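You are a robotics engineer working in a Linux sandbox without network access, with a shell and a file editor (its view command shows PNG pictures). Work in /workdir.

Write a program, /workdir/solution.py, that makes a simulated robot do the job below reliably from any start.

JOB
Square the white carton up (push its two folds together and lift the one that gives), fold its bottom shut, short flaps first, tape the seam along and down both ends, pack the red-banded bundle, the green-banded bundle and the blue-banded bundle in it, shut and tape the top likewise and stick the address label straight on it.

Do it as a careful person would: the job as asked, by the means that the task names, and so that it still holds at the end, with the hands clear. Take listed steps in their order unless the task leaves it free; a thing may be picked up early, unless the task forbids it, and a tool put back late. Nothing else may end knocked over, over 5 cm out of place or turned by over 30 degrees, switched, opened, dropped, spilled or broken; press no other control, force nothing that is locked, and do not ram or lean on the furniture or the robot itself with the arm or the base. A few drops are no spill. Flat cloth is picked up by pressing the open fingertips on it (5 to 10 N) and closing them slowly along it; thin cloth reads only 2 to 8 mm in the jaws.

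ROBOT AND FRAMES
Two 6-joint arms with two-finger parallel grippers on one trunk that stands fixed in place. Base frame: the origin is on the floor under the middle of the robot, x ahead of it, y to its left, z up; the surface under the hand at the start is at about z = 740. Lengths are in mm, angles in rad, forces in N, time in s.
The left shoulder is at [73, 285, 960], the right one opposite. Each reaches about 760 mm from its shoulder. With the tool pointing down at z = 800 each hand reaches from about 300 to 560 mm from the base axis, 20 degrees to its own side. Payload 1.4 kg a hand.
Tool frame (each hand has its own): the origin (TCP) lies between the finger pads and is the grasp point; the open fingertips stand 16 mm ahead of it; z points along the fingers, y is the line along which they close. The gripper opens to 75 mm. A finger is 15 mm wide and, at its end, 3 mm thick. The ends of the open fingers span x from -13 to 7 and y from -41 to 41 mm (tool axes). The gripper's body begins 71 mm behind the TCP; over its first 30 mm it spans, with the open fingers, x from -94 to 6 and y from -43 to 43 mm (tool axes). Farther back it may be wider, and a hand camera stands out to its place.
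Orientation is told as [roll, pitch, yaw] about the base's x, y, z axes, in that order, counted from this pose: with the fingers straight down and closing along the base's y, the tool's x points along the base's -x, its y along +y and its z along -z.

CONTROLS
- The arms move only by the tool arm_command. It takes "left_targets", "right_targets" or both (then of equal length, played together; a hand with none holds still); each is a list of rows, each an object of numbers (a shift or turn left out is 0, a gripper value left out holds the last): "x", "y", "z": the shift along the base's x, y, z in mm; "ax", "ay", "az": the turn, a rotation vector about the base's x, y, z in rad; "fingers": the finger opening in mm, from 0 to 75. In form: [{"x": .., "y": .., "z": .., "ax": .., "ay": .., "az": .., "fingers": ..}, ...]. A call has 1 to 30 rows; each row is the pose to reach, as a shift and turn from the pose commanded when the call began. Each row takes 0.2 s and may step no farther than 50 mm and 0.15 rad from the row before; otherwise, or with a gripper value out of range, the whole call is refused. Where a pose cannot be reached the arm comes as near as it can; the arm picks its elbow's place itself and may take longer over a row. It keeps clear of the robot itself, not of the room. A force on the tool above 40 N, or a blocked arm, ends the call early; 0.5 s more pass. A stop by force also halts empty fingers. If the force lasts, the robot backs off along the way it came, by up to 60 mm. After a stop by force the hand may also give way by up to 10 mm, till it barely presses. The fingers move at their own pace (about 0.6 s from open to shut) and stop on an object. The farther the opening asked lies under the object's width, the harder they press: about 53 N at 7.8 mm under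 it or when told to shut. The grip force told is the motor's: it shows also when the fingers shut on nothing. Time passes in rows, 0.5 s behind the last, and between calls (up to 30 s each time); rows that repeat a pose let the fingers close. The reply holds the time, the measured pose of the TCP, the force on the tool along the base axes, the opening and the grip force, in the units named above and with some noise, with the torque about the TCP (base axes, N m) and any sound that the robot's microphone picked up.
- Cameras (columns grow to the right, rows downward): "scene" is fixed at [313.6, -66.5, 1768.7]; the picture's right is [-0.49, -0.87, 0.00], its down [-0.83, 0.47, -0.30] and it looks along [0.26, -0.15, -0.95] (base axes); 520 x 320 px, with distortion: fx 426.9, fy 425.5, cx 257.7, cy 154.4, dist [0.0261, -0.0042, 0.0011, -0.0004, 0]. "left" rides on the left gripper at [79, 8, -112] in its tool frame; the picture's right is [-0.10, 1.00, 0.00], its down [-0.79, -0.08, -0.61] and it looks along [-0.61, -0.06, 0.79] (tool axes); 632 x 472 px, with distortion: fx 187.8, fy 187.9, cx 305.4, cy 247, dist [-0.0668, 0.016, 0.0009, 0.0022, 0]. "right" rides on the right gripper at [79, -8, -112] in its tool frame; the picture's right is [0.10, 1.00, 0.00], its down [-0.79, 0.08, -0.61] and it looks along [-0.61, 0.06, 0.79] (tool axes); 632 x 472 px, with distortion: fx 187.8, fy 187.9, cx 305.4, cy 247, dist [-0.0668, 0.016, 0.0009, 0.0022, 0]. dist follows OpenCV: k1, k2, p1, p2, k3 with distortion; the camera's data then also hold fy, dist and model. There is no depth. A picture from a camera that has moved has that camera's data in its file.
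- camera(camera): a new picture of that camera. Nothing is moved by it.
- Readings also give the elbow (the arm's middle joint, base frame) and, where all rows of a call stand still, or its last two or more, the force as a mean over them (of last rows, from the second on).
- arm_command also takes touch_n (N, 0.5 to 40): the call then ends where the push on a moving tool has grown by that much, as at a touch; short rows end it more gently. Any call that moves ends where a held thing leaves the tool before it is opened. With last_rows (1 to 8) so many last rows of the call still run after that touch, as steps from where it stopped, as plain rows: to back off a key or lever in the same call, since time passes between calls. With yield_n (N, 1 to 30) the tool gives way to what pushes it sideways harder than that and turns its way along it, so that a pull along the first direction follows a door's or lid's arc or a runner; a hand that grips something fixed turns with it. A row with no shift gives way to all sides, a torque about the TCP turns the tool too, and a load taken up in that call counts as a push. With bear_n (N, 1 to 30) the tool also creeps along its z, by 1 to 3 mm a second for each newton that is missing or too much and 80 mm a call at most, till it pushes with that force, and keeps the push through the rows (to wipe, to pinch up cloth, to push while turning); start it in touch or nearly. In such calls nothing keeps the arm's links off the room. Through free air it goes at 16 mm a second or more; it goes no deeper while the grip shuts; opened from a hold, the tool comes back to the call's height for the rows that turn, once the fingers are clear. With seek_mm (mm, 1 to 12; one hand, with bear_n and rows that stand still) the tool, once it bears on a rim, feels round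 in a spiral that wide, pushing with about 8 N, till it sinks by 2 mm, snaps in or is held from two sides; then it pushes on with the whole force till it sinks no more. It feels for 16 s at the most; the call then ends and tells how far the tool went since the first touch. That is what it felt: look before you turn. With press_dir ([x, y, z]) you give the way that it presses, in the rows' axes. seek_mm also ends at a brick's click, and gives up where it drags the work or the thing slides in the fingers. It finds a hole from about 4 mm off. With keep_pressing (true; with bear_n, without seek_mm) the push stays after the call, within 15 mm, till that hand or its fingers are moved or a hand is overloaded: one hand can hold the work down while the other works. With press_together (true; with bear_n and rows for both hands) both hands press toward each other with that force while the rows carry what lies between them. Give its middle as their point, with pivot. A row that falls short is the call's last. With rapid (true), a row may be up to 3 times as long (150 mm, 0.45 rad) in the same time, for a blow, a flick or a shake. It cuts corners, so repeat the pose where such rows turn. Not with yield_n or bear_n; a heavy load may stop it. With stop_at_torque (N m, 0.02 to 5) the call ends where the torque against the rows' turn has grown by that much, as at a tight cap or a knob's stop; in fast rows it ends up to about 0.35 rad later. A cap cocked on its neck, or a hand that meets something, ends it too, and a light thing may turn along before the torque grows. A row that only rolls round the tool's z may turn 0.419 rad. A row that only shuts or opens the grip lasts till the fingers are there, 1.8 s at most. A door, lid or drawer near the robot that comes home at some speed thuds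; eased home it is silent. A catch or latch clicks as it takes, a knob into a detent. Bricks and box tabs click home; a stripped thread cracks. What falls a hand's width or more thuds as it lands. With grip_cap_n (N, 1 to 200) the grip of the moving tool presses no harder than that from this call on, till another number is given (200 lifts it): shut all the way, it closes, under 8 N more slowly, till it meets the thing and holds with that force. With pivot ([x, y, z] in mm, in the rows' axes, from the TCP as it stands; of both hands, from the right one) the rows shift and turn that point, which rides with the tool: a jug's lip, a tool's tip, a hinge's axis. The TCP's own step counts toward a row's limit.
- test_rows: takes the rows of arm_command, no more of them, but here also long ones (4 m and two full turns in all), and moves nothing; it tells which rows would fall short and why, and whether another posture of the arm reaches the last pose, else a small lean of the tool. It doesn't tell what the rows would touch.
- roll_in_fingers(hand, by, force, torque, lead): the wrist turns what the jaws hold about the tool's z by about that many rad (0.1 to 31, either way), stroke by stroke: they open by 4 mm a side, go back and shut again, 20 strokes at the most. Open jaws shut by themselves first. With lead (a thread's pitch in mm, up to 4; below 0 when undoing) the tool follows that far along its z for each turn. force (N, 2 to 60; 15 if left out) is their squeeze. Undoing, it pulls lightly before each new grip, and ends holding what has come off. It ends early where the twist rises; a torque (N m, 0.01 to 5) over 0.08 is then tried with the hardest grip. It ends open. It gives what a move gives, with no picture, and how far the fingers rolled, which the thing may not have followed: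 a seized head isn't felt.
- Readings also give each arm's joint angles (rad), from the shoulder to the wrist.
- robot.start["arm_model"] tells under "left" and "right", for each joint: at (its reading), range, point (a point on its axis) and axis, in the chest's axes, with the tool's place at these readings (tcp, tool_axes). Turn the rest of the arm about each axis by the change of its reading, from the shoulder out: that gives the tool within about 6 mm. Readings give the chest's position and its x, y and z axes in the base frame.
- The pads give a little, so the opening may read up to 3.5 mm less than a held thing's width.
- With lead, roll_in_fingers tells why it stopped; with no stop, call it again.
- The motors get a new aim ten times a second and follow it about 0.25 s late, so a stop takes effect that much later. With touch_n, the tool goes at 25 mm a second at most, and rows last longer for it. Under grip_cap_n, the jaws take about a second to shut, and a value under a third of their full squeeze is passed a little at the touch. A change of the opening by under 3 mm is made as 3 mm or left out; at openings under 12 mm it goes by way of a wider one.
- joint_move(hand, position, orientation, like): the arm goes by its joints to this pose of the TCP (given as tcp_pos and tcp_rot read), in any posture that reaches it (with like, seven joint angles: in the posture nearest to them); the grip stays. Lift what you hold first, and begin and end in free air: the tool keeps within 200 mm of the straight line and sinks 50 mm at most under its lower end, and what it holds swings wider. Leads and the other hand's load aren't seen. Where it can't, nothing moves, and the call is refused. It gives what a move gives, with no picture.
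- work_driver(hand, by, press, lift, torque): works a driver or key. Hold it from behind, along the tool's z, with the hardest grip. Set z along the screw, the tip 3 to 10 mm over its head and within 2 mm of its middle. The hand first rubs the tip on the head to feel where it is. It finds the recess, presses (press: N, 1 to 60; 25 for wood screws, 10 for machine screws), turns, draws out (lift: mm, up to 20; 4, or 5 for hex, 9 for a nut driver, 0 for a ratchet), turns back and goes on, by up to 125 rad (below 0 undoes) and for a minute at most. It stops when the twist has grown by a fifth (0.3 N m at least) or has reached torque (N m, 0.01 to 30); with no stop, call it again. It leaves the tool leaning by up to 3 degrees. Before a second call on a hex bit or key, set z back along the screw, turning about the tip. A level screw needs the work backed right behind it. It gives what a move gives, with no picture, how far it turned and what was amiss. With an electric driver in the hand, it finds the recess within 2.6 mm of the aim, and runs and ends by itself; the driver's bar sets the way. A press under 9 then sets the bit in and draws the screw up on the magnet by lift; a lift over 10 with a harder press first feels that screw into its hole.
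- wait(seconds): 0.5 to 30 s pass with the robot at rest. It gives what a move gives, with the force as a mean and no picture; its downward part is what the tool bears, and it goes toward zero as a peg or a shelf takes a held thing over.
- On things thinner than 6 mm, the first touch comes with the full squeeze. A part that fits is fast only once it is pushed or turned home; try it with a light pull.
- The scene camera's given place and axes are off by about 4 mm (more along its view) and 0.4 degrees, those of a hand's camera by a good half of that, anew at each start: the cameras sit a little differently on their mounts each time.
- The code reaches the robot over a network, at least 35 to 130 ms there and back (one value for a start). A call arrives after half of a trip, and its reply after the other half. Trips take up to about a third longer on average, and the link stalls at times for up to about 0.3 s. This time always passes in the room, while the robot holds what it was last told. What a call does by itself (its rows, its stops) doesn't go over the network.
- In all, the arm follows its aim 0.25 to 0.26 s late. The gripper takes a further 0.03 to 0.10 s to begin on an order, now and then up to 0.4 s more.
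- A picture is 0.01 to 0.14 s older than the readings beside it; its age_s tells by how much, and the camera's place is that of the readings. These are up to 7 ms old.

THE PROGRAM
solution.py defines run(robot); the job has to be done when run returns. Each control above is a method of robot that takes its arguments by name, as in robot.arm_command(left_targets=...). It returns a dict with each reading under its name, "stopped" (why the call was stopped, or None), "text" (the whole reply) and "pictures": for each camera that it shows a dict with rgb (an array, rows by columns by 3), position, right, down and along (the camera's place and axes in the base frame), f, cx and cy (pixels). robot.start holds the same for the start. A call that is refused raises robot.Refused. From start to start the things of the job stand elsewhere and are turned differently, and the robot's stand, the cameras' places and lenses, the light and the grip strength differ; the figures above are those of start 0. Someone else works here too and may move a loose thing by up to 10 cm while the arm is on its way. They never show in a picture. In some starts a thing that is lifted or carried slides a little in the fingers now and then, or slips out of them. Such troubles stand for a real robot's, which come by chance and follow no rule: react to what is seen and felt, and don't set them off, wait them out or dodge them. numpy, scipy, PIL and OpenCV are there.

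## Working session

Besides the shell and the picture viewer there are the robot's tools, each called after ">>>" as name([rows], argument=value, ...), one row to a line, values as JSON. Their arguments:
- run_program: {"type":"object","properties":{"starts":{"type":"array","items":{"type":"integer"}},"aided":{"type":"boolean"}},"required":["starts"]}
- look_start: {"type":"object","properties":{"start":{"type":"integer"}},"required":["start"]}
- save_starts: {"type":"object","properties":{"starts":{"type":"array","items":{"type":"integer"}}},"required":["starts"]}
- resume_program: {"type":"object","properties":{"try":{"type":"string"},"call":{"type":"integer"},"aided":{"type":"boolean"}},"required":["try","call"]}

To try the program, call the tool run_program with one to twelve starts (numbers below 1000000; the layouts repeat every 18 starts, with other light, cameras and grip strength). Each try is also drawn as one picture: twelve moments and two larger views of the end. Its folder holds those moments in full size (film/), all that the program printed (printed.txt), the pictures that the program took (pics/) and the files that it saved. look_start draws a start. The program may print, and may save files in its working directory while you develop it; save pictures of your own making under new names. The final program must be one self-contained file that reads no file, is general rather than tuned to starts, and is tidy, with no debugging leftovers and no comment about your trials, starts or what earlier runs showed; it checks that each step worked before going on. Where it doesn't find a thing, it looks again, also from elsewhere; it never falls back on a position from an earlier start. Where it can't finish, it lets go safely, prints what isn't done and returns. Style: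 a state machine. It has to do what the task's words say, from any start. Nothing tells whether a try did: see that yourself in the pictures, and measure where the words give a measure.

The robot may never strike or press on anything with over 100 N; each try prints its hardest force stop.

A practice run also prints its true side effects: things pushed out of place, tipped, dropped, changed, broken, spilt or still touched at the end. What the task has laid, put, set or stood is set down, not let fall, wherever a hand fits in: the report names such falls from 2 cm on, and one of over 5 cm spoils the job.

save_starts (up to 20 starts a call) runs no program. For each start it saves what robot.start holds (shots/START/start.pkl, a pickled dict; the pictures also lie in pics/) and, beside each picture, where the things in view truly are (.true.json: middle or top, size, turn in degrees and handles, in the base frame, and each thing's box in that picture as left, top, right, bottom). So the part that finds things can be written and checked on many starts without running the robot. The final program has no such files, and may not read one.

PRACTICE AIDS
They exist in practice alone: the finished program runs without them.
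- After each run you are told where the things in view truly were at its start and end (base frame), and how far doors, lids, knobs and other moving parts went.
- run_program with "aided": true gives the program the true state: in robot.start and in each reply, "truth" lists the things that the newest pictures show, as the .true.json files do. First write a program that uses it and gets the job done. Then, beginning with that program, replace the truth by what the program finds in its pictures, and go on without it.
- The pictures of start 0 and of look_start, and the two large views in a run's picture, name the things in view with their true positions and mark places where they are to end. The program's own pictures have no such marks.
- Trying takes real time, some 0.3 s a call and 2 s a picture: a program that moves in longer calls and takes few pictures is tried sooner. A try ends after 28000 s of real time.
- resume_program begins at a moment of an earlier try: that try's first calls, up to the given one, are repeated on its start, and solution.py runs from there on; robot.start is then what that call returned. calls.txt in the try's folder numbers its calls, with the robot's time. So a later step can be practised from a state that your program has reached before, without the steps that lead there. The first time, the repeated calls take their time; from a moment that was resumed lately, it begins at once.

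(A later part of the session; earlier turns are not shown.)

```bash
cd /workdir && wc -l src/*.py && cat src/a_core.py src/b_body.py
```

```text
   349 src/a_core.py
   322 src/b_body.py
   286 src/c_see.py
   157 src/d_carton.py
   157 src/dbg.py
    16 src/e1.py
     7 src/e2.py
    19 src/e3.py
    11 src/e4.py
    23 src/e5.py
    74 src/e_things.py
   116 src/f_job.py
   119 src/g_survey.py
   240 src/h_bundles.py
   164 src/i_open.py
   197 src/j_stand.py
   142 src/k_shut.py
   191 src/l_gun.py
   175 src/l_tape.py
   110 src/m_flip.py
    63 src/n_pack.py
   229 src/o_label.py
    88 src/w_run.py
  3255 total
import math
from collections import Counter
from contextlib import suppress
from functools import lru_cache
from itertools import product

import cv2
import numpy as np
from scipy.ndimage import map_coordinates, uniform_filter
from scipy.spatial.transform import Rotation

X, Y, Z = np.eye(3)
TABLE = 740.0
DEG = math.pi / 180


class Failed(Exception):
    """A step could not be done."""


# ---------------------------------------------------------------- geometry

def norm(v):
    return np.linalg.norm(v, axis=-1)


def unit(v):
    v = np.asarray(v, float)
    return v / norm(v)[..., None]


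def turn(v):
    """Rotation matrix of a rotation vector (or of an array of them)."""
    return Rotation.from_rotvec(np.asarray(v, float)).as_matrix()


def turn_of(R):
    return Rotation.from_matrix(R).as_rotvec()


def about(axis, angle):
    """Rotation matrices about one unit axis."""
    K = np.array([[0, -axis[2], axis[1]], [axis[2], 0, -axis[0]], [-axis[1], axis[0], 0]], float)
    angle = np.asarray(angle, float)[..., None, None]
    return np.eye(3) + np.sin(angle) * K + (1 - np.cos(angle)) * (K @ K)


def wrap(angle):
    return (angle + math.pi) % (2 * math.pi) - math.pi


def axes(z, x=None, y=None):
    """Rotation matrix with this z axis and, as nearly as can be, this x or y axis."""
    z = unit(z)
    if x is None:
        x = np.cross(y, z)
    x = unit(x - z * np.dot(x, z))
    return np.column_stack([x, np.cross(z, x), z])


class Pose:
    """A rigid placement; p and R may carry leading array dimensions."""

    def __init__(self, p=(0, 0, 0), R=np.eye(3)):
        self.p, self.R = np.array(p, float), np.array(R, float)
        if self.p.shape != self.R.shape[:-1]:
            self.p = self.p + np.zeros(self.R.shape[:-1])
            self.R = self.R + np.zeros(self.p.shape + (3,))

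    def __matmul__(self, other):
        return Pose(self.p + (self.R @ other.p[..., None])[..., 0], self.R @ other.R)

    def __add__(self, shift):
        return Pose(self.p + shift, self.R)

    def __getitem__(self, index):
        return Pose(self.p[index], self.R[index])

    def inverse(self):
        back = np.swapaxes(self.R, -1, -2)
        return Pose(-(back @ self.p[..., None])[..., 0], back)

    def at(self, points):
        """Points of this frame in the outer frame."""
        points = np.asarray(points, float)
        if points.ndim == 1:
            return self.R @ points + self.p
        return points @ np.swapaxes(self.R, -1, -2) + self.p[..., None, :]

    def local(self, points):
        return (np.asarray(points, float) - self.p) @ self.R

    def nudged(self, change):
        """Shifted by change[:3] and turned by change[3:] (degrees), both in its own axes."""
        return self @ Pose(change[:3], turn(np.asarray(change[3:6]) * DEG))

    def toward(self, other, part):
        return Pose(self.p + part * (other.p - self.p), turn(part * turn_of(other.R @ self.R.T)) @ self.R)

    def gap(self, other):
        return norm(other.p - self.p), norm(turn_of(other.R @ self.R.T))


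def stack(poses):
    return Pose([pose.p for pose in poses], [pose.R for pose in poses])


def join(*arrays):
    return Pose(np.concatenate([poses.p for poses in arrays]), np.concatenate([poses.R for poses in arrays]))


def placed(spot, R, point):
    """The pose in orientation R (or an array of them) that puts a point of its own on a spot."""
    return Pose(spot - R @ np.asarray(point, float), R)


def grid(*values):
    """Every combination of the values, one to a row."""
    return np.stack(np.meshgrid(*values, indexing='ij'), -1).reshape(-1, len(values)).astype(float)


def span(reach, step):
    """Values about a step apart, from -reach to reach."""
    return np.linspace(-reach, reach, 2 * round(reach / step) + 1)


def slid(pose, change):
    """A pose shifted along the base's x and y and turned about the upright (degrees); or an array of such."""
    change = np.asarray(change, float)
    return Pose(pose.p + change[..., :3] * [1, 1, 0], about(Z, change[..., 2] * DEG) @ pose.R)


def flat_pose(x, y, yaw, z=TABLE):
    return Pose([x, y, z], about(Z, yaw))


def yaw_of(pose):
    return math.atan2(pose.R[1, 0], pose.R[0, 0])


class Block:
    """An oriented box that the arms keep clear of."""

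    def __init__(self, pose, size):
        self.pose, self.half = pose, np.asarray(size, float) / 2

    def distance(self, points):
        d = np.abs(self.pose.local(points)) - self.half
        return norm(np.maximum(d, 0)) + np.minimum(d.max(-1), 0)

    def hides(self, eye, points):
        """Which of the points lie behind the block, seen from the eye."""
        origin, way = self.pose.local(eye), (points - eye) @ self.pose.R + 1e-9
        a, b = (-self.half - origin) / way, (self.half - origin) / way
        enter, leave = np.minimum(a, b).max(-1), np.maximum(a, b).min(-1)
        return (enter < leave) & (leave > 0) & (enter < 1 - 5 / norm(way))


def block(pose, low, high):
    low, high = np.array(low, float), np.array(high, float)
    return Block(pose @ Pose((low + high) / 2), high - low)


def solve(residual, x, prior, scale, rounds=5):
    """Robust least squares; prior holds each unknown's spread about zero. Gives them and their doubt."""
    x, prior = np.array(x, float), np.asarray(prior, float)
    for k in range(rounds):
        r = residual(x)
        if k % 3 == 0:
            J = np.array([(residual(x + 0.01 * e) - r) / 0.01 for e in np.eye(len(x))]).T
        width = scale * max(1.0, 2.0 ** (rounds - 3 - k))
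        weight = 1 / (width ** 2 + r ** 2)
        H = J.T @ (J * weight[:, None]) + np.diag(prior ** -2.0)
        x -= np.linalg.solve(H, J.T @ (weight * r) + x / prior ** 2)
    return x, np.sqrt(np.diag(np.linalg.inv(H)))


# ---------------------------------------------------------------- arm model

LOW = np.array([-2.583, -1.536, 0.035, -1.536, 0.035, -2.059])
HIGH = np.array([3.019, 2.059, 3.054, 1.536, 3.107, 2.059])
STIFFNESS = np.array([80, 80, 80, 10, 10, 10.0])               # N m per rad, of the joint servos
FLEX = np.array([0.08, 0.08, 0.03, 0.35, 0.35, 0.35]) * DEG    # rad per N m, unseen by the encoders
PLAY = np.array([0, 0, 0, 0.13, 0.13, 0]) * DEG
UPPER_ARM, FOREARM, ELBOW_BEND = 264.0, math.hypot(245, 60), math.atan2(60, 245)
WRIST_TO_TOOL = np.array([44.0, 0, 166.3])
LINK_RADII = (42, 42, 52, 48, 44, 40, 40, 42, 42, 33, 34)       # balls in the upper arm, the forearm and the wrist
LINKS = len(LINK_RADII)
TIP = np.array([0, 0, 16.0])
READ_UPRIGHT = np.diag([-1.0, 1.0, -1.0])
TILTS = turn(sorted((tilt for tilt in grid(*[span(18, 3) * DEG] * 3) if norm(tilt) < 20 * DEG), key=norm))


def hand_balls(opening):
    """The gripper and its camera as balls (x, y, z, radius) in the tool frame."""
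    balls = []
    for side in (1, -1):
        for z, xs, r in ((14, (-6, 4), 2), (5, (-13, -4, 4), 3), (-7, (-22, -9, 3), 4.5), (-21, (-32, -15, 1), 7),
                         (-37, (-46, -24, -2), 10), (-58, (-80, -55, -30, -5), 14)):
            balls += [(x, side * (opening / 2 + r), z, r) for x in xs]
        balls += [(x, side * 26, -86, 19) for x in (-77, -44, -11)]
    balls += [(x, 0, -86, 19) for x in (-77, -11)] + [(-44, 0, z, 35) for z in (-120, -155, -190)]
    balls += [(10, 0, -125, 14), (40, 0, -125, 14), (82, -9, -120, 24), (82, 9, -120, 24)]
    return np.array(balls, float)


class Arm:
    """One arm: its kinematics, what was last read from it, and how far these readings are off."""

    def __init__(self, name):
        self.name, self.side = name, 1 if name == 'left' else -1
        self.base = np.array([60.0, 300.0 * self.side, 960.0])
        self.tool_axes = np.array([[1.0, 0, 0], [0, 0, -self.side], [0, self.side, 0]])
        self.errors = np.zeros(15)      # joint zeros (deg), base shift (mm), camera mount (mm, deg)
        self.fingers = 75.0
        self.hold()
        self.trim = np.zeros(6)
        self.q = self.angles = self.read = self.sent = self.aim = self.force = self.opening = self.mount = None

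    def hold(self, grip=None, balls=(), weight=0.0):
        """Notes what the hand holds: the tool's pose in its frame, balls that fill it, and its weight."""
        self.load, self.held = np.reshape(balls, (-1, 4)).astype(float), 0.0 if grip is None else self.opening
        self.grasp, self.weight = grip, (0.0, TIP)
        if grip is not None:
            self.load[:, :3] = grip.local(self.load[:, :3])
            self.weight = (weight, grip.local(0 * X))

    def chain(self, q):
        """Tool pose, joint places and joint axes for joint angles (or an array of them)."""
        q = np.asarray(q, float)
        R0 = about(Z, -self.side * q[..., 0])
        R1, R2, R3 = (R0 @ about(Y, q[..., 1:k].sum(-1)) for k in (2, 3, 4))
        R4 = R3 @ about(-self.side * X, q[..., 4])
        R = R4 @ about(Y, q[..., 5]) @ self.tool_axes
        shoulder = self.base + 20 * R0[..., 0]
        elbow = shoulder + UPPER_ARM * R1[..., 2]
        wrist = elbow + R2 @ np.array([-60.0, 0, 245])
        cross = wrist + 74 * R3[..., 2]
        places = np.stack([shoulder - 20 * R0[..., 0], shoulder, elbow, wrist, cross, cross], -2)
        ways = np.stack([-self.side * R0[..., 2], R0[..., 1], R0[..., 1], R0[..., 1],
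                         -self.side * R3[..., 0], R4[..., 1]], -2)
        return Pose(cross + R @ WRIST_TO_TOOL, R), places, ways

    def tool(self, q):
        return self.chain(q)[0]

    @staticmethod
    def outreach(q):
        """How far the wrist's crossing lies in front of the arm's first axis; 0 for an elbow near straight."""
        upper, fore = q[..., 1], q[..., 1] + q[..., 2] - ELBOW_BEND
        out = 20 + UPPER_ARM * np.sin(upper) + FOREARM * np.sin(fore) + 74 * np.sin(q[..., 1:4].sum(-1))
        return out * (fore - upper > 0.2)

    def joints(self, pose):
        """Joint angles for a tool pose (or an array of them), and their least room to a limit."""
        d = pose.p - pose.R @ WRIST_TO_TOOL - self.base
        heading = np.arctan2(d[..., 1], d[..., 0])
        R = about(Z, -heading) @ pose.R
        q4 = np.arccos(np.clip(-self.side * R[..., 1, 2], -1, 1))
        pitch = np.arctan2(R[..., 0, 2], R[..., 2, 2])
        roll = about(-self.side * X, -q4) @ about(Y, -pitch) @ R @ self.tool_axes.T
        out = np.hypot(d[..., 0], d[..., 1]) - 20 - 74 * np.sin(pitch)
        up = d[..., 2] - 74 * np.cos(pitch)
        c = (out ** 2 + up ** 2 - UPPER_ARM ** 2 - FOREARM ** 2) / (2 * UPPER_ARM * FOREARM)
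        bend = np.arccos(np.clip(c, -1, 1))
        q1 = np.arctan2(out, up) - np.arctan2(FOREARM * np.sin(bend), UPPER_ARM + FOREARM * np.cos(bend))
        q2 = bend + ELBOW_BEND
        q = np.stack([-self.side * heading, q1, q2, wrap(pitch - q1 - q2), q4,
                      np.arctan2(roll[..., 0, 2], roll[..., 0, 0])], -1)
        room = np.minimum(np.minimum(q - LOW, HIGH - q).min(-1), 0.7 * (bend - 0.29) - 3 * np.maximum(c - 1, 0))
        return q, room

    def torques(self, q, force, point):
        """Joint torques (N m) that a force at a point of the tool gives."""
        tool, places, ways = self.chain(q)
        levers = tool.at(point)[..., None, :] - places
        return (ways * np.cross(levers, np.asarray(force)[..., None, :])).sum(-1) / 1000

    def reckoned(self, q, torque):
        """The force on the tool that the robot reckons from these joint torques."""
        tool, places, ways = self.chain(q)
        return np.linalg.lstsq(np.hstack([np.cross(ways, tool.p - places) / 1000, ways]), torque, rcond=None)[0][:3]

    def give(self, q, torque):
        """How far the command has to lie off the tool for these torques."""
        return norm(self.tool(q + torque / STIFFNESS).p - self.tool(q).p)

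    def sag(self, q, outside=0.0):
        """How far the links bend beyond the encoders, under their weight and outside torques."""
        tool, places, ways = self.chain(q)
        masses = ((1.24, (places[1] + places[2]) / 2), (0.85, (places[2] + places[3]) / 2),
                  (0.46, 0.3 * places[3] + 0.7 * places[4]), (0.35, tool.at([-44, 0, -160])),
                  (0.6, tool.at([-35, 0, -90])))
        torque = np.zeros(6) + outside
        for k, (mass, centre) in enumerate(masses):
            torque[:k + 2] += (ways * np.cross(centre - places, -9.81e-3 * mass * Z)).sum(-1)[:k + 2]
        return FLEX * torque + PLAY * np.tanh(torque / 0.05)

    def order(self, q, torque=0.0):
        """The joint command that holds the arm at q, carries its load and exerts these torques."""
        torque = torque + self.torques(q, self.weight[0] * Z, self.weight[1])
        return q - self.sag(q, -torque) + torque / STIFFNESS + self.trim

    def row(self, pose, fingers):
        """A row of arm_command that leads to a pose."""
        values = np.r_[pose.p - self.sent.p, turn_of(pose.R @ self.sent.R.T)]
        row = dict(zip(('x', 'y', 'z', 'ax', 'ay', 'az'), map(float, values)))
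        if fingers is not None:
            row['fingers'] = self.fingers = float(fingers)
        return row

    def bent(self):
        """The joints as read, with the bending that the present load gives."""
        strain = self.q - self.joints(self.sent)[0]
        strain -= np.clip(strain, -0.7 * DEG, 0.7 * DEG)
        return self.q + self.sag(self.q, strain * STIFFNESS)

    def true_pose(self, bent=None, errors=None):
        bent = self.bent() if bent is None else bent
        errors = self.errors if errors is None else errors
        return self.tool(bent + errors[:6] * DEG) + errors[6:9]

    def reach(self, pose):
        """The readings at which the tool truly stands at this pose, and their room to the limits."""
        q, room = self.joints(pose + -self.errors[6:9])
        q = q - self.errors[:6] * DEG
        return q, np.minimum(room, np.minimum(q - LOW, HIGH - q).min(-1))

    def attainable(self, pose, point=TIP):
        """A pose, tilted about a point of the tool as little as it takes to be within reach."""
        if self.reach(pose)[1] > -0.015:
            return pose
        poses = placed(pose.at(point), TILTS @ pose.R, point)
        fit = self.reach(poses)[1] > 0
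        if not fit.any():
            raise Failed(f'the {self.name} arm cannot reach {np.round(pose.p)}')
        return poses[fit.argmax()]

    def balls(self, q, opening=None, load=None, as_read=False):
        """Centres and radii of balls that fill the arm and its load, for readings q."""
        errors = self.errors * (not as_read)
        tool, places, ways = self.chain(np.asarray(q) + errors[:6] * DEG)
< truncated lines 368-431 >
... = Arm('left'), Arm('right')
        self.arms = (self.left, self.right)
        self.things = {}
        self.random = np.random.default_rng(1)
        self.note(robot.start)
        for arm in self.arms:
            arm.fingers, arm.sent = min(arm.opening, 75.0), arm.read
            arm.aim = Step(arm.true_pose())

    def other(self, arm):
        return self.right if arm is self.left else self.left

    def note(self, reply):
        for arm in self.arms:
            if arm.name + '_tcp_pos' in reply:
                R = Rotation.from_euler('xyz', reply[arm.name + '_tcp_rot']).as_matrix() @ READ_UPRIGHT
                arm.read = Pose(reply[arm.name + '_tcp_pos'], R)
                arm.q = arm.joints(arm.read)[0]
                arm.force = np.array(reply[arm.name + '_contact_force'], float)
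                arm.opening, arm.angles = reply[arm.name + '_opening'], reply[arm.name + '_joint angles']
        return reply

    def rebase(self, arm):
        """Commands an arm to stay where it is, so that its command is known again after a stop."""
        arm.sent, arm.trim = arm.read, np.zeros(6)
        arm.aim = Step(arm.true_pose())
        pose = arm.tool(np.clip(arm.order(arm.reach(arm.aim.pose)[0]), LOW + 0.01, HIGH - 0.01))
        with suppress(self.robot.Refused):
            angles = Rotation.from_matrix(pose.R @ READ_UPRIGHT).as_euler('xyz')
            reply = self.note(self.robot.joint_move(hand=arm.name, position=pose.p.tolist(), orientation=angles.tolist(),
                                                    like=list(arm.angles)))
            arm.sent = arm.read if reply['stopped'] else pose

    def command(self, arm, step):
        """The joint command that brings about a step."""
        q = arm.reach(step.pose)[0]
        torque = np.zeros(6) if step.push is None else arm.torques(q, step.push, step.point)
        behind = 0 if arm.aim.push is None else np.clip(-lag(arm) @ unit(arm.aim.push + 1e-9), 0, 15)
        return arm.order(q, torque / max(arm.give(q, torque) / (MOST_GIVE - behind), 1))

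    def play(self, paths, **options):
        """Sends rows of (joint command, opening), 30 to a call. Gives the reason of a stop, or None."""
        rows = {arm: [(arm.sent, None)] for arm in paths}
        for k in range(max(map(len, paths.values()))):
            aims = {arm: path[min(k, len(path) - 1)] for arm, path in paths.items()}
            legs = {arm: (rows[arm][-1][0], arm.tool(np.clip(q, LOW, HIGH))) for arm, (q, _) in aims.items()}
            count = max(1, math.ceil(max(np.max(np.divide(a.gap(b), (49, 0.147))) for a, b in legs.values())))
            for arm, (a, b) in legs.items():
                rows[arm] += [(a.toward(b, (n + 1) / count), aims[arm][1]) for n in range(count)]
        for first in range(1, len(rows[arm]), 30):
            targets = {arm.name + '_targets': [arm.row(*aim) for aim in own[first:first + 30]] for arm, own in rows.items()}
            reply = self.note(self.robot.arm_command(**targets, **options))
            for arm, own in rows.items():
                arm.sent = own[first:first + 30][-1][0]
            stopped = reply['stopped'] or next((key for key in reply if 'out of reach' in key), None)
            emptied = [arm for arm in paths if arm.opening < 0.7 * arm.held]
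            for arm in emptied:
                arm.hold()
            for arm in self.arms if reply['stopped'] else paths if stopped else ():
                self.rebase(arm)
            if emptied:
                raise Failed(f'something has slipped from the {emptied[0].name} hand')
            if stopped:
                return stopped
        return None

    def follow(self, steps, speed=120.0, **options):
        """Takes one or both tools along straight lines through their steps, in time with each other."""
        steps = {arm: [Step(arm.attainable(step.pose, step.point), step.push, step.fingers, step.point) for step in own]
                 for arm, own in steps.items()}
        paths = {arm: [] for arm in steps}
        before = {arm: (arm.aim.pose, arm.joints(arm.sent)[0]) for arm in steps}
        for k in range(max(map(len, steps.values()))):
            legs, count = {}, 1
            for arm, own in steps.items():
                step = own[min(k, len(own) - 1)]
                (start, q0), q1 = before[arm], self.command(arm, step)
                legs[arm] = (start, step, q0 - arm.reach(start)[0], q1 - arm.reach(step.pose)[0])
                for mm, rad in (start.gap(step.pose), arm.tool(q0).gap(arm.tool(q1))):
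                    count = max(count, math.ceil(max(mm, 200 * rad) / min(0.2 * speed, 40)),
                                math.ceil(rad / 0.12))
                strain = norm(arm.tool(q1).p - step.pose.p) - norm(arm.tool(q0).p - start.p)
                count = max(count, math.ceil(strain / 6))
                before[arm] = (step.pose, q1)
            for arm, (start, step, extra0, extra1) in legs.items():
                for part in np.arange(1, count + 1) / count:
                    q = arm.reach(start.toward(step.pose, part))[0]
                    paths[arm].append((q + extra0 + part * (extra1 - extra0), step.fingers))
        for arm, own in steps.items():
            arm.aim = own[-1]
        stopped = self.play(paths, **options)
        if stopped and 'touch_n' not in options:
            raise Failed('a move was cut short: ' + stopped)
        return stopped

    def move(self, arm, pose, fingers=None, push=None, point=TIP, speed=120.0, **options):
        return self.follow({arm: [Step(pose, push, fingers, point)]}, speed, **options)

    def shift(self, arm, by, **options):
        return self.move(arm, arm.aim.pose + by, **options)

    def grip(self, arm, fingers, **options):
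        """Opens or shuts the fingers where they are, and gives the opening reached."""
        if fingers > 0:
            arm.hold()
        self.play({arm: [(arm.joints(arm.sent)[0], fingers)] * 2}, **options)
        return arm.opening

    def settle(self, arm, within=0.8, tries=3):
        """Works off what joint friction leaves between the aim and the tool, in free air."""
        for _ in range(tries):
            now = arm.true_pose()
            change = arm.reach(arm.aim.pose)[0] - arm.reach(now)[0]
            part = min(1.0, (28 - norm(arm.force)) / (norm(arm.reckoned(arm.q, STIFFNESS * change)) + 1))
            if norm(now.at(TIP) - arm.aim.pose.at(TIP)) < within or part < 0.1:
                break
            arm.trim = np.clip(arm.trim + part * change, -0.04, 0.04)
            self.follow({arm: [arm.aim]})

    # ------------------------------------------------------------ finding a way

    @staticmethod
    def body_room(arm, q, opening=None, load=None):
        """The least distance of the arm at readings q from the trunk and from its own upper links."""
        centres, radii = arm.balls(q, opening, load, as_read=True)
        least = (SHELF.distance(centres[..., 3:, :]) - radii[3:] + 7 * (radii[3:] < 8)).min(-1)
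        for part in (MAST, *FEET):
            least = np.minimum(least, (part.distance(centres[..., 6:, :]) - radii[6:]).min(-1) - 4)
        own = norm(centres[..., LINKS:, None, :] - centres[..., None, :5, :]) - radii[LINKS:, None] - (70, 70, 52, 28, 24)
        shoulder = norm(centres[..., LINKS:, :] - arm.base) - radii[LINKS:] - 75
        return np.minimum(least, np.minimum(own.min((-1, -2)), shoulder.min(-1)))

    def clearance(self, arm, q, opening=None, load=None, ignore=(), other_q=None, touching=False):
        """The least distance of the arm at readings q from the table, the things and the robot."""
        centres, radii = arm.balls(q, opening, load)
        if touching:
            radii[LINKS:LINKS + len(NEAR_TIP)] -= NEAR_TIP
        least = np.minimum((centres[..., 2] - radii).min(-1) - TABLE, self.body_room(arm, q, opening, load))
        for name, thing in self.things.items():
            if not name.startswith(tuple(ignore)):
                least = np.minimum(least, (thing.distance(centres) - radii).min(-1))
        if 'arm' not in ignore:
            other = self.other(arm)
            places = [other.q, other.joints(other.sent)[0]] if other_q is None else other_q
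            least = np.minimum(least, apart((centres, radii), other.balls(places)))
        return least

    def rate(self, arm, poses, push=None, point=TIP, **options):
        """Scores an array of poses by their room to the joint limits and to things; below 0 is unfit."""
        q, room = arm.reach(poses)
        score = np.minimum(room / 0.15, 1)
        fit = room > 0
        if fit.any():
            parts = np.array_split(q[fit], fit.sum() // 300 + 1)
            free = np.concatenate([self.clearance(arm, part, **options) for part in parts])
            if push is not None:
                sent = q[fit] + arm.torques(q[fit], np.broadcast_to(push, poses.p.shape)[fit], point) / STIFFNESS
                free = np.minimum(free, self.body_room(arm, sent, options.get('opening')))
            score[fit] = np.minimum(score[fit], free / 20)
        return score

    @staticmethod
    def sequence(scores, turns=TURNS, stiff=0.5):
        """The numbers of the orientations, one for each array of scores, that score best and differ least."""
        fit = [np.flatnonzero(score > max(score.max() - 0.6, -0.5)) for score in scores]
        if not all(map(len, fit)):
            raise Failed('no posture fits')
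        cost, came = (1 - scores[0][fit[0]]) ** 2, []
        for score, before, now in zip(scores[1:], fit, fit[1:]):
            apart = (3 - turns[now].reshape(-1, 9) @ turns[before].reshape(-1, 9).T)    # about the angle squared
            total = cost + stiff * apart * (1 + 4 * apart)
            came.append(total.argmin(1))
            cost = total.min(1) + (1 - score[now]) ** 2
        path = [int(cost.argmin())]
        for back in came[::-1]:
            path.append(back[path[-1]])
        chosen = [among[k] for among, k in zip(fit, path[::-1])]
        return chosen, min(score[k] for score, k in zip(scores, chosen))

    def way(self, arm, goal, margin, ignore, barred):
        """Corners of a free path in joint space from the arm's aim to the goal, shunning barred postures."""
        start = arm.reach(arm.aim.pose)[0]
        ends = np.array([start, goal])
        at_ends = np.minimum(self.clearance(arm, ends, ignore=ignore) - 1, margin)
        lever = np.array([550, 550, 420, 260, 190, 120])
        least_out = min(arm.outreach(ends).min() - 20, 110)

        def free(a, b):
            q = np.linspace(a, b, int(np.abs(b - a) @ lever / 14) + 2)
            away = norm((q[:, None] - ends) * lever)
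            need = np.minimum(margin, (at_ends + 0.12 * away).min(-1))
            if any((norm((q - one) * lever) < np.minimum(away.min(-1), 110)).any() for one in barred):
                return False
            return (arm.outreach(q) >= least_out).all() and all(
                (self.clearance(arm, q[k::4], ignore=ignore) >= need[k::4]).all() for k in range(min(4, len(q))))

        if free(start, goal):
            return [start, goal]
        trees = [[(start, None)], [(goal, None)]]
        for tree, end in zip(trees, ends):
            tool = arm.tool(end)
            for retreat in (Z, -tool.R[:, 2], unit(Z - tool.R[:, 2] + 1e-6)):
                parent = 0
                for q, room in zip(*arm.joints(stack([tool + far * retreat for far in (40, 80, 130)]))):
                    if room < 0 or not free(tree[parent][0], q):
                        break
                    tree.append((q, parent))
                    parent = len(tree) - 1
        for k in range(1500):
            spread = 0.25 + k / 500
            target = np.clip(start + self.random.random() * (goal - start) + self.random.normal(0, spread, 6),
                             LOW + 0.05, HIGH - 0.05)
            target[0] = np.clip(target[0], ends[:, 0].min() - 0.5, ends[:, 0].max() + 0.5)
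            joined = []
            for tree in (trees if k % 2 else trees[::-1]):
                near = int(norm((np.array([node[0] for node in tree]) - target) * lever).argmin())
                if not joined:
                    target = tree[near][0] + (target - tree[near][0]) * min(
                        1.0, self.random.uniform(40, 200) / norm((target - tree[near][0]) * lever))
                if not free(tree[near][0], target):
                    break
                tree.append((target, near))
                joined.append(tree)
            if len(joined) == 2:
                halves = []
                for tree in trees:
                    index, half = len(tree) - 1, []
                    while index is not None:
                        half.append(tree[index][0])
                        index = tree[index][1]
                    halves.append(half)
                path = halves[0][::-1] + halves[1][1:]
                for _ in range(40):
                    i, j = sorted(self.random.integers(0, len(path) - 1, 2))
                    a, b = (path[n] + self.random.random() * (path[n + 1] - path[n]) for n in (i, j))
                    if i < j and free(a, b):
                        path[i + 1:j + 1] = [a, b]
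                return path
        raise Failed(f'no free way for the {arm.name} arm')

    def travel(self, arm, pose, fingers=None, margin=18.0, ignore=(), pace=1.0):
        """Goes to a pose through free air, around whatever is known to be in the way."""
        pose, barred = arm.attainable(pose), []
        goal = arm.reach(pose)[0]
        for _ in range(3):
            corners = self.way(arm, goal, margin + 12 * len(barred), ignore, barred)
            dense = np.vstack([np.linspace(a, b, int(np.abs(b - a).max() / 0.004) + 2)
                               for a, b in zip(corners, corners[1:])])
            if not self.run_along(arm, dense, fingers, pace):
                arm.aim = Step(pose)
                return
            barred.append(arm.q)
            reached = int(norm(dense - arm.q).argmin())
            self.run_along(arm, dense[max(reached - 45, 0):reached + 1][::-1], None, pace)
        raise Failed(f'the {arm.name} arm is stopped on its way')

    def run_along(self, arm, dense, fingers, pace):
        """Plays a densely given path in joint space, easing in and out."""
        tools = arm.tool(np.vstack([dense[:1], dense]))
        angles = norm(turn_of(tools.R[1:] @ np.swapaxes(tools.R[:-1], -1, -2)))
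        rows = np.cumsum(np.maximum(norm(np.diff(tools.p, axis=0)) / ROW_MM, angles / ROW_RAD)) / pace
        marks = np.linspace(0, rows[-1], math.ceil(rows[-1]) + 1)
        marks = np.r_[marks[min(1, len(marks) - 1)] / 2, marks[1:-1], max(rows[-1] - 0.2, 0), rows[-1]]
        arm.trim, arm.aim = np.zeros(6), Step(arm.true_pose(dense[-1]))
        path = [dense[min(np.searchsorted(rows, mark), len(dense) - 1)] for mark in np.sort(marks)]
        return self.play({arm: [(arm.order(q), fingers) for q in path]})
```

```bash
cd /workdir && cat src/h_bundles.py src/f_job.py
```

```text
# ---------------------------------------------------------------- sliding things on the table

DRAW_OPENING = 34


def pitched(degrees):
    return about(Y, np.asarray(degrees) * DEG) @ READ_UPRIGHT


def drag(job, arm, corners, force):
    """Presses the fingertips on something that lies on the table, and draws it along from corner to corner."""
    job.move(arm, corners[0], push=-3 * Z, speed=40)
    steps = [Step(corners[0], -force * Z)]
    for start, end in zip(corners, corners[1:]):
        pull = 0.3 * force * unit(end.p - start.p + 1e-6)
        steps += [Step(start.toward(end, part), pull - force * Z) for part in (0.1, 0.4, 0.7, 1)]
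    job.follow({arm: steps}, 60)
    job.follow({arm: [Step(arm.true_pose()), Step(arm.true_pose() + 45 * Z)]}, 80)


def plan_draw(job, arm, ignore, spots, shift):
    """The score and the tool pose for drawing a thing by a shift, with the fingertips on one of some spots of its top."""
    turns = (about(Z, np.arange(0, 360, 15) * DEG)[:, None] @ pitched(span(60, 10))).reshape(-1, 3, 3)
    tips = hand_balls(DRAW_OPENING)[NEAR_TIP > 15]
    lowest = ((turns @ tips[:, :3].T)[:, 2] - tips[:, 3]).min(-1, keepdims=True)
    tools = join(*(Pose(spot * (X + Y) - turns @ TIP * (X + Y) + (spot[2] - lowest) * Z, turns) for spot in spots))
    ease = np.min([job.rate(arm, tools + by, opening=DRAW_OPENING, touching=True, ignore=ignore)
                   for by in (35 * Z, 0 * Z, shift, shift + 45 * Z)], 0)
    best = (np.minimum(ease, 0.7) + 0.4 * tools.R[:, 2, 2] ** 2 * (ease > 0.2)).argmax()
    return min(ease[best], 0.6) if ease[best] > 0.2 else -9, tools[best]


def draw_along(job, arm, tool, shift, force, correction):
    """Draws a thing along; the correction gives how far it lies off its place, as seen from above it."""
    job.rest(job.other(arm))
    job.travel(arm, tool + 35 * Z, DRAW_OPENING)
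    tool = tool + correction()
    job.move(arm, tool + 20 * Z)
    job.settle(arm, 4, 2)
    drag(job, arm, [tool, tool + shift], force)


# ---------------------------------------------------------------- handling the bundles

def both_ways(poses):
    return join(poses, Pose(R=about(Z, math.pi)) @ poses)


def bundle_grips():
    """Grips of a bundle, a row for each place and pitch, with the holds that they turn into, and their costs.

    The first of a row is square; the others are askew, and the bundle turns true as the fingers shut.
    """
    rows, slants = grid((0, -20, 20, -32, 32), span(70, 10)), grid((0, -10, 10, -20, 20), (0, -11, 11, -22, 22))
    middles, turns = Pose(rows[:, None, :1] * X + 17 * Z), pitched(rows[:, 1])[:, None]
    square = Pose((6 + np.abs(slants[:, :1]) / 2 + 0 * rows[:, None, :1]) * Z, turns.repeat(len(slants), 1))
    grips = middles @ Pose(R=about(Z, slants[:, 1] * DEG) @ about(X, slants[:, 0] * DEG)) @ square
    balls, shifts = hand_balls(74), span(8, 2)[:, None] * Y
    room = np.array([(bundle_block(Pose()).distance((grips + shift).at(balls[:, :3])) - balls[:, 3]).min(-1)
                     for shift in shifts])
    cost = (np.abs(rows) @ [1 / 200, 1 / 600] + np.maximum(np.abs(rows[:, 1]) - 45, 0) / 150)[:, None]
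    cost = cost + np.abs(slants) @ [1 / 70, 1 / 90] + np.maximum(5 - room.max(0), 0) ** 2 / 25
    centred = shifts[(room - np.abs(shifts[:, 1:2, None]) / 100).argmax(0)]
    return both_ways(grips + centred), both_ways(middles @ square), np.tile(cost, (2, 1))


BUNDLE_BALLS = grid((-40, -13, 13, 40), (-18.5, 18.5), (9, 25), [9])
FOOT = grid((-49, -16, 16, 49), (-27.5, 0, 27.5), [17])
GRIPS, HOLDS, GRIP_COSTS = bundle_grips()
PACK_GRIPS = {colour: both_ways(stack([Pose([x, 0, 30], pitched(pitch))]))      # they leave the hand room in the carton
              for colour, (x, pitch) in zip(BANDS, ((-35, -8), (32, 10), (-10, 4)))}
SHELF_PLACES = slid(Pose(SHELF_TOP * Z), grid((92, 116), (-105, -10, 85), (-15, 0, 15)))
CROSSING = np.array([(290, -215, 900), (130, -135, 940)])      # where the table comes nearest to the shelf


def grip_scores(job, arm, colour, pose, grips):
    """Scores grips of a bundle at a pose, and the way down to them."""
    options = dict(opening=70, touching=True, ignore=('arm', 'bundle ' + colour))
    return np.minimum(*(job.rate(arm, pose @ grips + height * Z, **options) for height in (0, 45)))


def bundle_worth(job, arm, colour, pose):
    """Scores all grips of a bundle at a pose, less their costs."""
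    scores = grip_scores(job, arm, colour, pose, GRIPS)
    return np.where(scores > 0.15, np.minimum(scores, 0.8) - GRIP_COSTS, -9)


def find_bundle(job, colour):
    """Looks for a bundle where it was last, and then all over the table and the shelf."""
    pose = job.bundles[colour]
    arm = job.nearer_arm(pose.p)
    job.rest(job.other(arm))
    found = locate_bundle([job.look_from(arm, pose.at(FOOT + 20 * Z))], colour, pose, 130)
    if not found:
        job.rest(job.left)
        found = locate_bundle(overview(job), colour, flat_pose(450, -150, 0), (350, 500))
    if not found:
        shot = job.look_from(job.right, SHELF_PLACES.at(BUNDLE * Z), (230, 360), 0.8)
        found = locate_bundle([shot], colour, flat_pose(100, -20, 0, SHELF_TOP), (70, 200))
    if not found:
        raise Failed(f'the {colour}-banded bundle is lost')
    job.note_bundle(colour, found)


def see_bundle(job, arm, colour):
    """A bundle's pose as seen from the hand that stands over it."""
    planned = job.bundles[colour]
    pose = locate_bundle([job.shot(arm)], colour, planned, 120, rise=5 if planned.p[2] < TABLE + 20 else 1)
    job.note_bundle(colour, pose) if pose else find_bundle(job, colour)
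    if not pose or np.max(np.divide(planned.gap(pose), (30, 0.3))) > 1:
        raise Failed(f'the {colour}-banded bundle is not where it was')
    return pose


def pick_bundle(job, arm, colour, grip, hold):
    """Takes a bundle up with a grip that leaves it in this hold."""
    job.rest(job.other(arm))
    job.travel(arm, job.bundles[colour] @ grip + 50 * Z, 74)
    pose = see_bundle(job, arm, colour)
    if arm.reach(pose @ grip)[1] < -0.01:
        raise Failed(f'the {colour}-banded bundle lies beyond this grip')
    job.move(arm, pose @ grip + 38 * Z)
    job.settle(arm, 3, 2)
    job.move(arm, pose @ grip, speed=60)
    if lag(arm)[2] < 16:
        job.settle(arm, 4, 2)
    job.trace('at the bundle')
    if lag(arm)[2] > 6 or norm(lag(arm)) > 11 or not 46 < job.grip(arm, 0) < 67:
        job.grip(arm, 74)
        job.shift(arm, 50 * Z)
        raise Failed(f'the {colour}-banded bundle was not gripped')
    job.take(arm, 'bundle ' + colour, hold, BUNDLE_BALLS, 0.8)
    job.shift(arm, 45 * Z, speed=80)


def carry_bundle(job, arm, pose, margin=18.0):
    """Takes a bundle to a pose of the tool, keeping it above the table or the shelf as far as can be."""
    here, there = (SHELF.distance(one.p * [1, 1, 0] + (SHELF_TOP - 5) * Z) < 30 for one in (arm.aim.pose, pose))
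    for spot in CROSSING[::1 if there else -1] if here != there else ():
        poses = Pose(spot, TURNS[TURNS[:, 2, 2] < -0.3])
        q, score = arm.reach(poses)[0], job.rate(arm, poses)
        effort = norm(q - arm.q) + norm(q - arm.reach(pose)[0])
        if score.max() > 0.7:
            job.travel(arm, poses[np.where(score > 0.7, effort, np.inf).argmin()], margin=margin)
    job.travel(arm, pose, margin=margin)


def lay_bundle(job, arm, colour, hold, goal):
    """Lays a bundle down, and sees where it has come to lie."""
    carry_bundle(job, arm, goal @ hold + 30 * Z)
    job.settle(arm, 4, 2)
    job.move(arm, goal @ hold, speed=40)
    job.grip(arm, 72)
    job.note_bundle(colour, goal)
    job.shift(arm, 50 * Z)
    found = locate_bundle([job.shot(arm)], colour, goal, 30)
    job.note_bundle(colour, found) if found else find_bundle(job, colour)


def move_bundle(job, colour, goals, worth, good, least):
    """Carries a bundle to the goal of most worth that is good. Tells whether a grip above the least served."""
    goals, worth = goals[worth > 0], np.tile(worth[worth > 0], 2)
    goals, options = join(goals, goals @ Pose(R=about(Z, math.pi))), []
    for arm in job.arms:
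        scores = bundle_worth(job, arm, colour, job.bundles[colour])
        usable = np.flatnonzero(scores.max(1) > least)
        ease = arm.reach(goals[:, None] @ HOLDS[usable, 0])[1] / 0.2
        total = np.where(ease > 0.25, worth[:, None] + 0.3 * np.minimum(ease, 1) + scores.max(1)[usable], -9)
        for k in np.flatnonzero(total.max(1, initial=-9) > -9):
            options += [(total[k, n], arm, goals[k], usable[n], scores[usable[n]].argmax())
                        for n in np.argsort(-total[k])[:4] if total[k, n] > -9]
    for _, arm, goal, number, slant in sorted(options, key=lambda option: -option[0])[:400]:
        if grip_scores(job, arm, colour, goal, HOLDS[[number], slant])[0] > 0.3 and good(goal):
            pick_bundle(job, arm, colour, GRIPS[number, slant], HOLDS[number, slant])
            lay_bundle(job, arm, colour, HOLDS[number, slant], goal)
            return True
    return False


def to_shelf(job, colour, least):
    room = np.min([np.full(len(SHELF_PLACES.p), 60.0)]
                  + [bundle_block(pose).distance(SHELF_PLACES.at(FOOT)).min(-1)
                     for other, pose in job.bundles.items() if other != colour], 0)
    ease = grip_scores(job, job.right, colour, SHELF_PLACES[:, None], PACK_GRIPS[colour]).max(1)
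    worth = np.where((room > 22) & (ease > 0.3), np.minimum(ease, 0.8) + 0.6, -1)
    return move_bundle(job, colour, SHELF_PLACES, worth - norm(SHELF_PLACES.p - job.bundles[colour].p) / 1500,
                       lambda goal: True, least)


def into_reach(job, colour, least):
    """Lays a bundle where it can be taken from above."""
    pose = job.bundles[colour]
    goals = slid(pose, grid(span(240, 30), span(240, 30), np.arange(0, 180, 30)))
    room = job.table_room(goals.at(FOOT), ('bundle ' + colour,))
    goals, room = goals[room > 12], room[room > 12]
    upright = HOLDS[(HOLDS.R[:, 0, 2, 2] < -0.75) & (HOLDS.p[:, 0, 0] == 0), 0]
    ease = np.max([np.clip(arm.reach(goals[:, None] @ upright)[1] / 0.2, 0, 1).sum(1) for arm in job.arms], 0)
    worth = np.minimum(ease / 6, 1) + np.minimum(room, 40) / 100 - norm(goals.p - pose.p) / 1000 - 0.5
    return move_bundle(job, colour, goals, worth, lambda goal: max(
        grip_scores(job, arm, colour, goal, upright).max() for arm in job.arms) > 0.5, least)


def draw_nearer(job, colour, least):
    """Draws a bundle to where it can be gripped."""
    pose, name, options = job.bundles[colour], 'bundle ' + colour, []
    for shift in about(Z, np.arange(0, 360, 30) * DEG) @ (110 * X):
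        if job.table_room((pose + np.outer((0.5, 1), shift)).at(FOOT), (name,)).min() > 8:
            then = max(-0.7, *(bundle_worth(job, arm, colour, pose + shift).max() for arm in job.arms))
            for arm in job.arms:
                ease, tool = plan_draw(job, arm, ('arm', name), [pose.at(BUNDLE * Z)], shift)
                options.append((ease + then, arm, tool, shift))
    worth, arm, tool, shift = max(options, key=lambda option: option[0], default=(-9,) * 4)
    if worth < least + 0.6:
        return False
    draw_along(job, arm, tool, shift, 4, lambda: see_bundle(job, arm, colour).p - pose.p)
    job.note_bundle(colour, job.bundles[colour] + shift)
    find_bundle(job, colour)
    return True


def bring_on(job, colours):
    """Brings one of these bundles to the shelf or a step toward it, by the surest means that there is."""
    means = ((to_shelf, 0.4), (into_reach, 0.4), (to_shelf, 0.15), (into_reach, 0.15), (draw_nearer, 0.3),
             (to_shelf, -1), (into_reach, -1), (draw_nearer, -1))
    if not any(move(job, colour, least) for move, least in means for colour in colours):
        raise Failed('no bundle can be reached')


def shelve(job):
    """Makes room on the table: the bundles wait on the robot's own shelf till the carton is ready."""
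    for colour in BANDS:
        if 'bundle ' + colour not in job.things:
            find_bundle(job, colour)
    lying = [colour for colour, pose in job.bundles.items() if pose.p[2] < TABLE + 20]
    if not lying:
        return place_flat
    bring_on(job, lying)
    return shelve


# ---------------------------------------------------------------- the robot at its job

class Job(Body):
    """The robot, with what it knows of the things of its job."""

    def __init__(self, robot):
        super().__init__(robot)
        self.table = self.flat = self.carton = self.gun = self.gun_home = None
        self.label = self.label_hold = self.label_place = self.taken = None
        self.bundles, self.packed, self.seams, self.visits = {}, [], 0, Counter()

    def note_bundle(self, colour, pose):
        self.bundles[colour], self.things['bundle ' + colour] = pose, bundle_block(pose)

    def note_gun(self, pose):
        self.gun = pose
        self.things |= gun_blocks(pose)

    def note_label(self, pose):
        self.label = pose
        self.things |= {'label sheet': block(pose, (-38, -57, -2), (38, 57, 2)),
                        'feeder head': block(pose, (-28, -25, -40), (28, 85, 0)),
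                        'feeder foot': block(pose, (-60, -25, -75), (60, 85, -40))}

    def note_flat(self, pose):
        self.forget('carton')
        self.flat, self.carton, self.things['carton'] = pose, None, block(pose, (-185, -127, 0), (185, 127, 12))

    def note_carton(self, carton):
        self.carton = carton
        self.things |= carton.blocks()

    def forget(self, name):
        self.things = {other: thing for other, thing in self.things.items() if not other.startswith(name)}

    def take(self, arm, name, grip, balls, weight):
        """Notes that a thing is no longer where it lay, but in a hand."""
        self.forget(name)
        self.taken = name
        arm.hold(grip, balls, weight)

    def table_room(self, points, ignore, overhang=10):
        """How far sets of points keep from the things on the table and, less strictly, from its edges."""
        least = np.minimum((self.table.local(points)[..., :2] + [0, overhang]).min(-1), SHELF.distance(points))
        for name, thing in self.things.items():
            if not name.startswith(ignore):
                least = np.minimum(least, thing.distance(points))
        return least.min(-1)

    def rest(self, arm):
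        """Draws an arm back over its own base."""
        pose = arm.tool([0.25 if arm is self.left else -0.55, -0.25, 1.45, 1.35, math.pi / 2, 0])
        if max(np.multiply(arm.aim.pose.gap(pose), (1, 100))) > 25:
            self.travel(arm, pose)

    def make_way(self, arm, postures):
        """Draws an arm back, clear of some postures that the other is about to take."""
        q = grid(np.arange(-0.9, 0.31, 0.15), (-0.25, -0.5), (1.45, 1.75), [1.35], [math.pi / 2], [0])
        room = np.minimum(self.clearance(arm, q, other_q=postures), 45)
        self.travel(arm, arm.tool(q[(room - 5 * norm(q - arm.q)).argmax()]))

    def shot(self, arm):
        picture = self.note(self.robot.camera(camera=arm.name))['pictures'][arm.name]
        arm.mount = mount_of(arm, picture)
        return Shot(self, arm, picture)

    def see_hold(self, arm, outline, hold, balls, doubt):
        """Sees how a thing lies in the hand."""
        arm.hold(hold, weight=arm.weight[0])
        seen = locate_held(self.shot(arm), outline, hold, doubt)
        arm.hold(seen, balls, arm.weight[0])
        self.trace('hold', seen.p, turn_of(seen.R @ hold.R.T) / DEG)
        return seen

    def in_view(self, arm, poses, points):
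        """The part of some points that a hand's camera would see, for an array of tool poses."""
        cameras = poses @ arm.mount
        eyes = cameras.p[:, None]
        rays, length = unit(points - eyes), norm(points - eyes)
        local = rays @ cameras.R
        seen = (np.abs(local[..., :2]) < [1.45, 1.15] * local[..., 2:]).all(-1)
        for one in self.arms:
            centres, radii = one.balls(one.reach(poses)[0] if one is arm else one.q)
            apart = norm(centres - eyes)[:, None]
            behind = rays @ np.swapaxes(centres - eyes, -1, -2) > np.sqrt(np.abs(apart ** 2 - (radii + 6) ** 2))
            seen &= ~(behind & (apart > radii + 26) & (apart < length[..., None] + radii)).any(-1)
        for thing in (SHELF, *self.things.values()):
            seen &= ~thing.hides(eyes, points)
        return seen.mean(-1)

    def viewpoints(self, arm, points, distances, slant=0.55, side=Z, count=6000):
        """Free tool poses that look at some points from a range of distances and from one side, up to a cosine.

        Gives them with their fitness and the part of the points in view.
        """
        turns = Rotation.from_quat(self.random.normal(size=(count, 4))).as_matrix()
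        sights = (turns @ unit([-0.15, 0, 1] + self.random.normal(0, (0.1, 0.25, 0), (count, 3)))[..., None])[..., 0]
        eyes = points.mean(0) - self.random.uniform(*distances, (count, 1)) * sights
        poses = Pose(eyes - turns @ arm.mount.p, turns)
        poses = poses[(-sights @ side > slant) & (arm.reach(poses)[1] > 0.1)]
        fitness = self.rate(arm, poses)
        if not (fitness > 0.6).any():
            raise Failed(f'the {arm.name} arm finds no place to look from')
        return poses[fitness > 0.6], fitness[fitness > 0.6], self.in_view(arm, poses[fitness > 0.6], points)

    def look_from(self, arm, points, distances=(200, 330), slant=0.6, afresh=False, side=Z):
        """Takes a picture of some points from a good place, near to where the arm is or (afresh) unlike it."""
        poses, fitness, part = self.viewpoints(arm, points, distances, slant, side)
        effort = np.abs(arm.reach(poses)[0] - arm.q).max(-1)
        self.travel(arm, poses[(part + 0.3 * fitness - (-0.1 if afresh else 0.12) * effort).argmax()])
        return self.shot(arm)

    def nearer_arm(self, point):
        return self.left if point[1] > 0 else self.right
```

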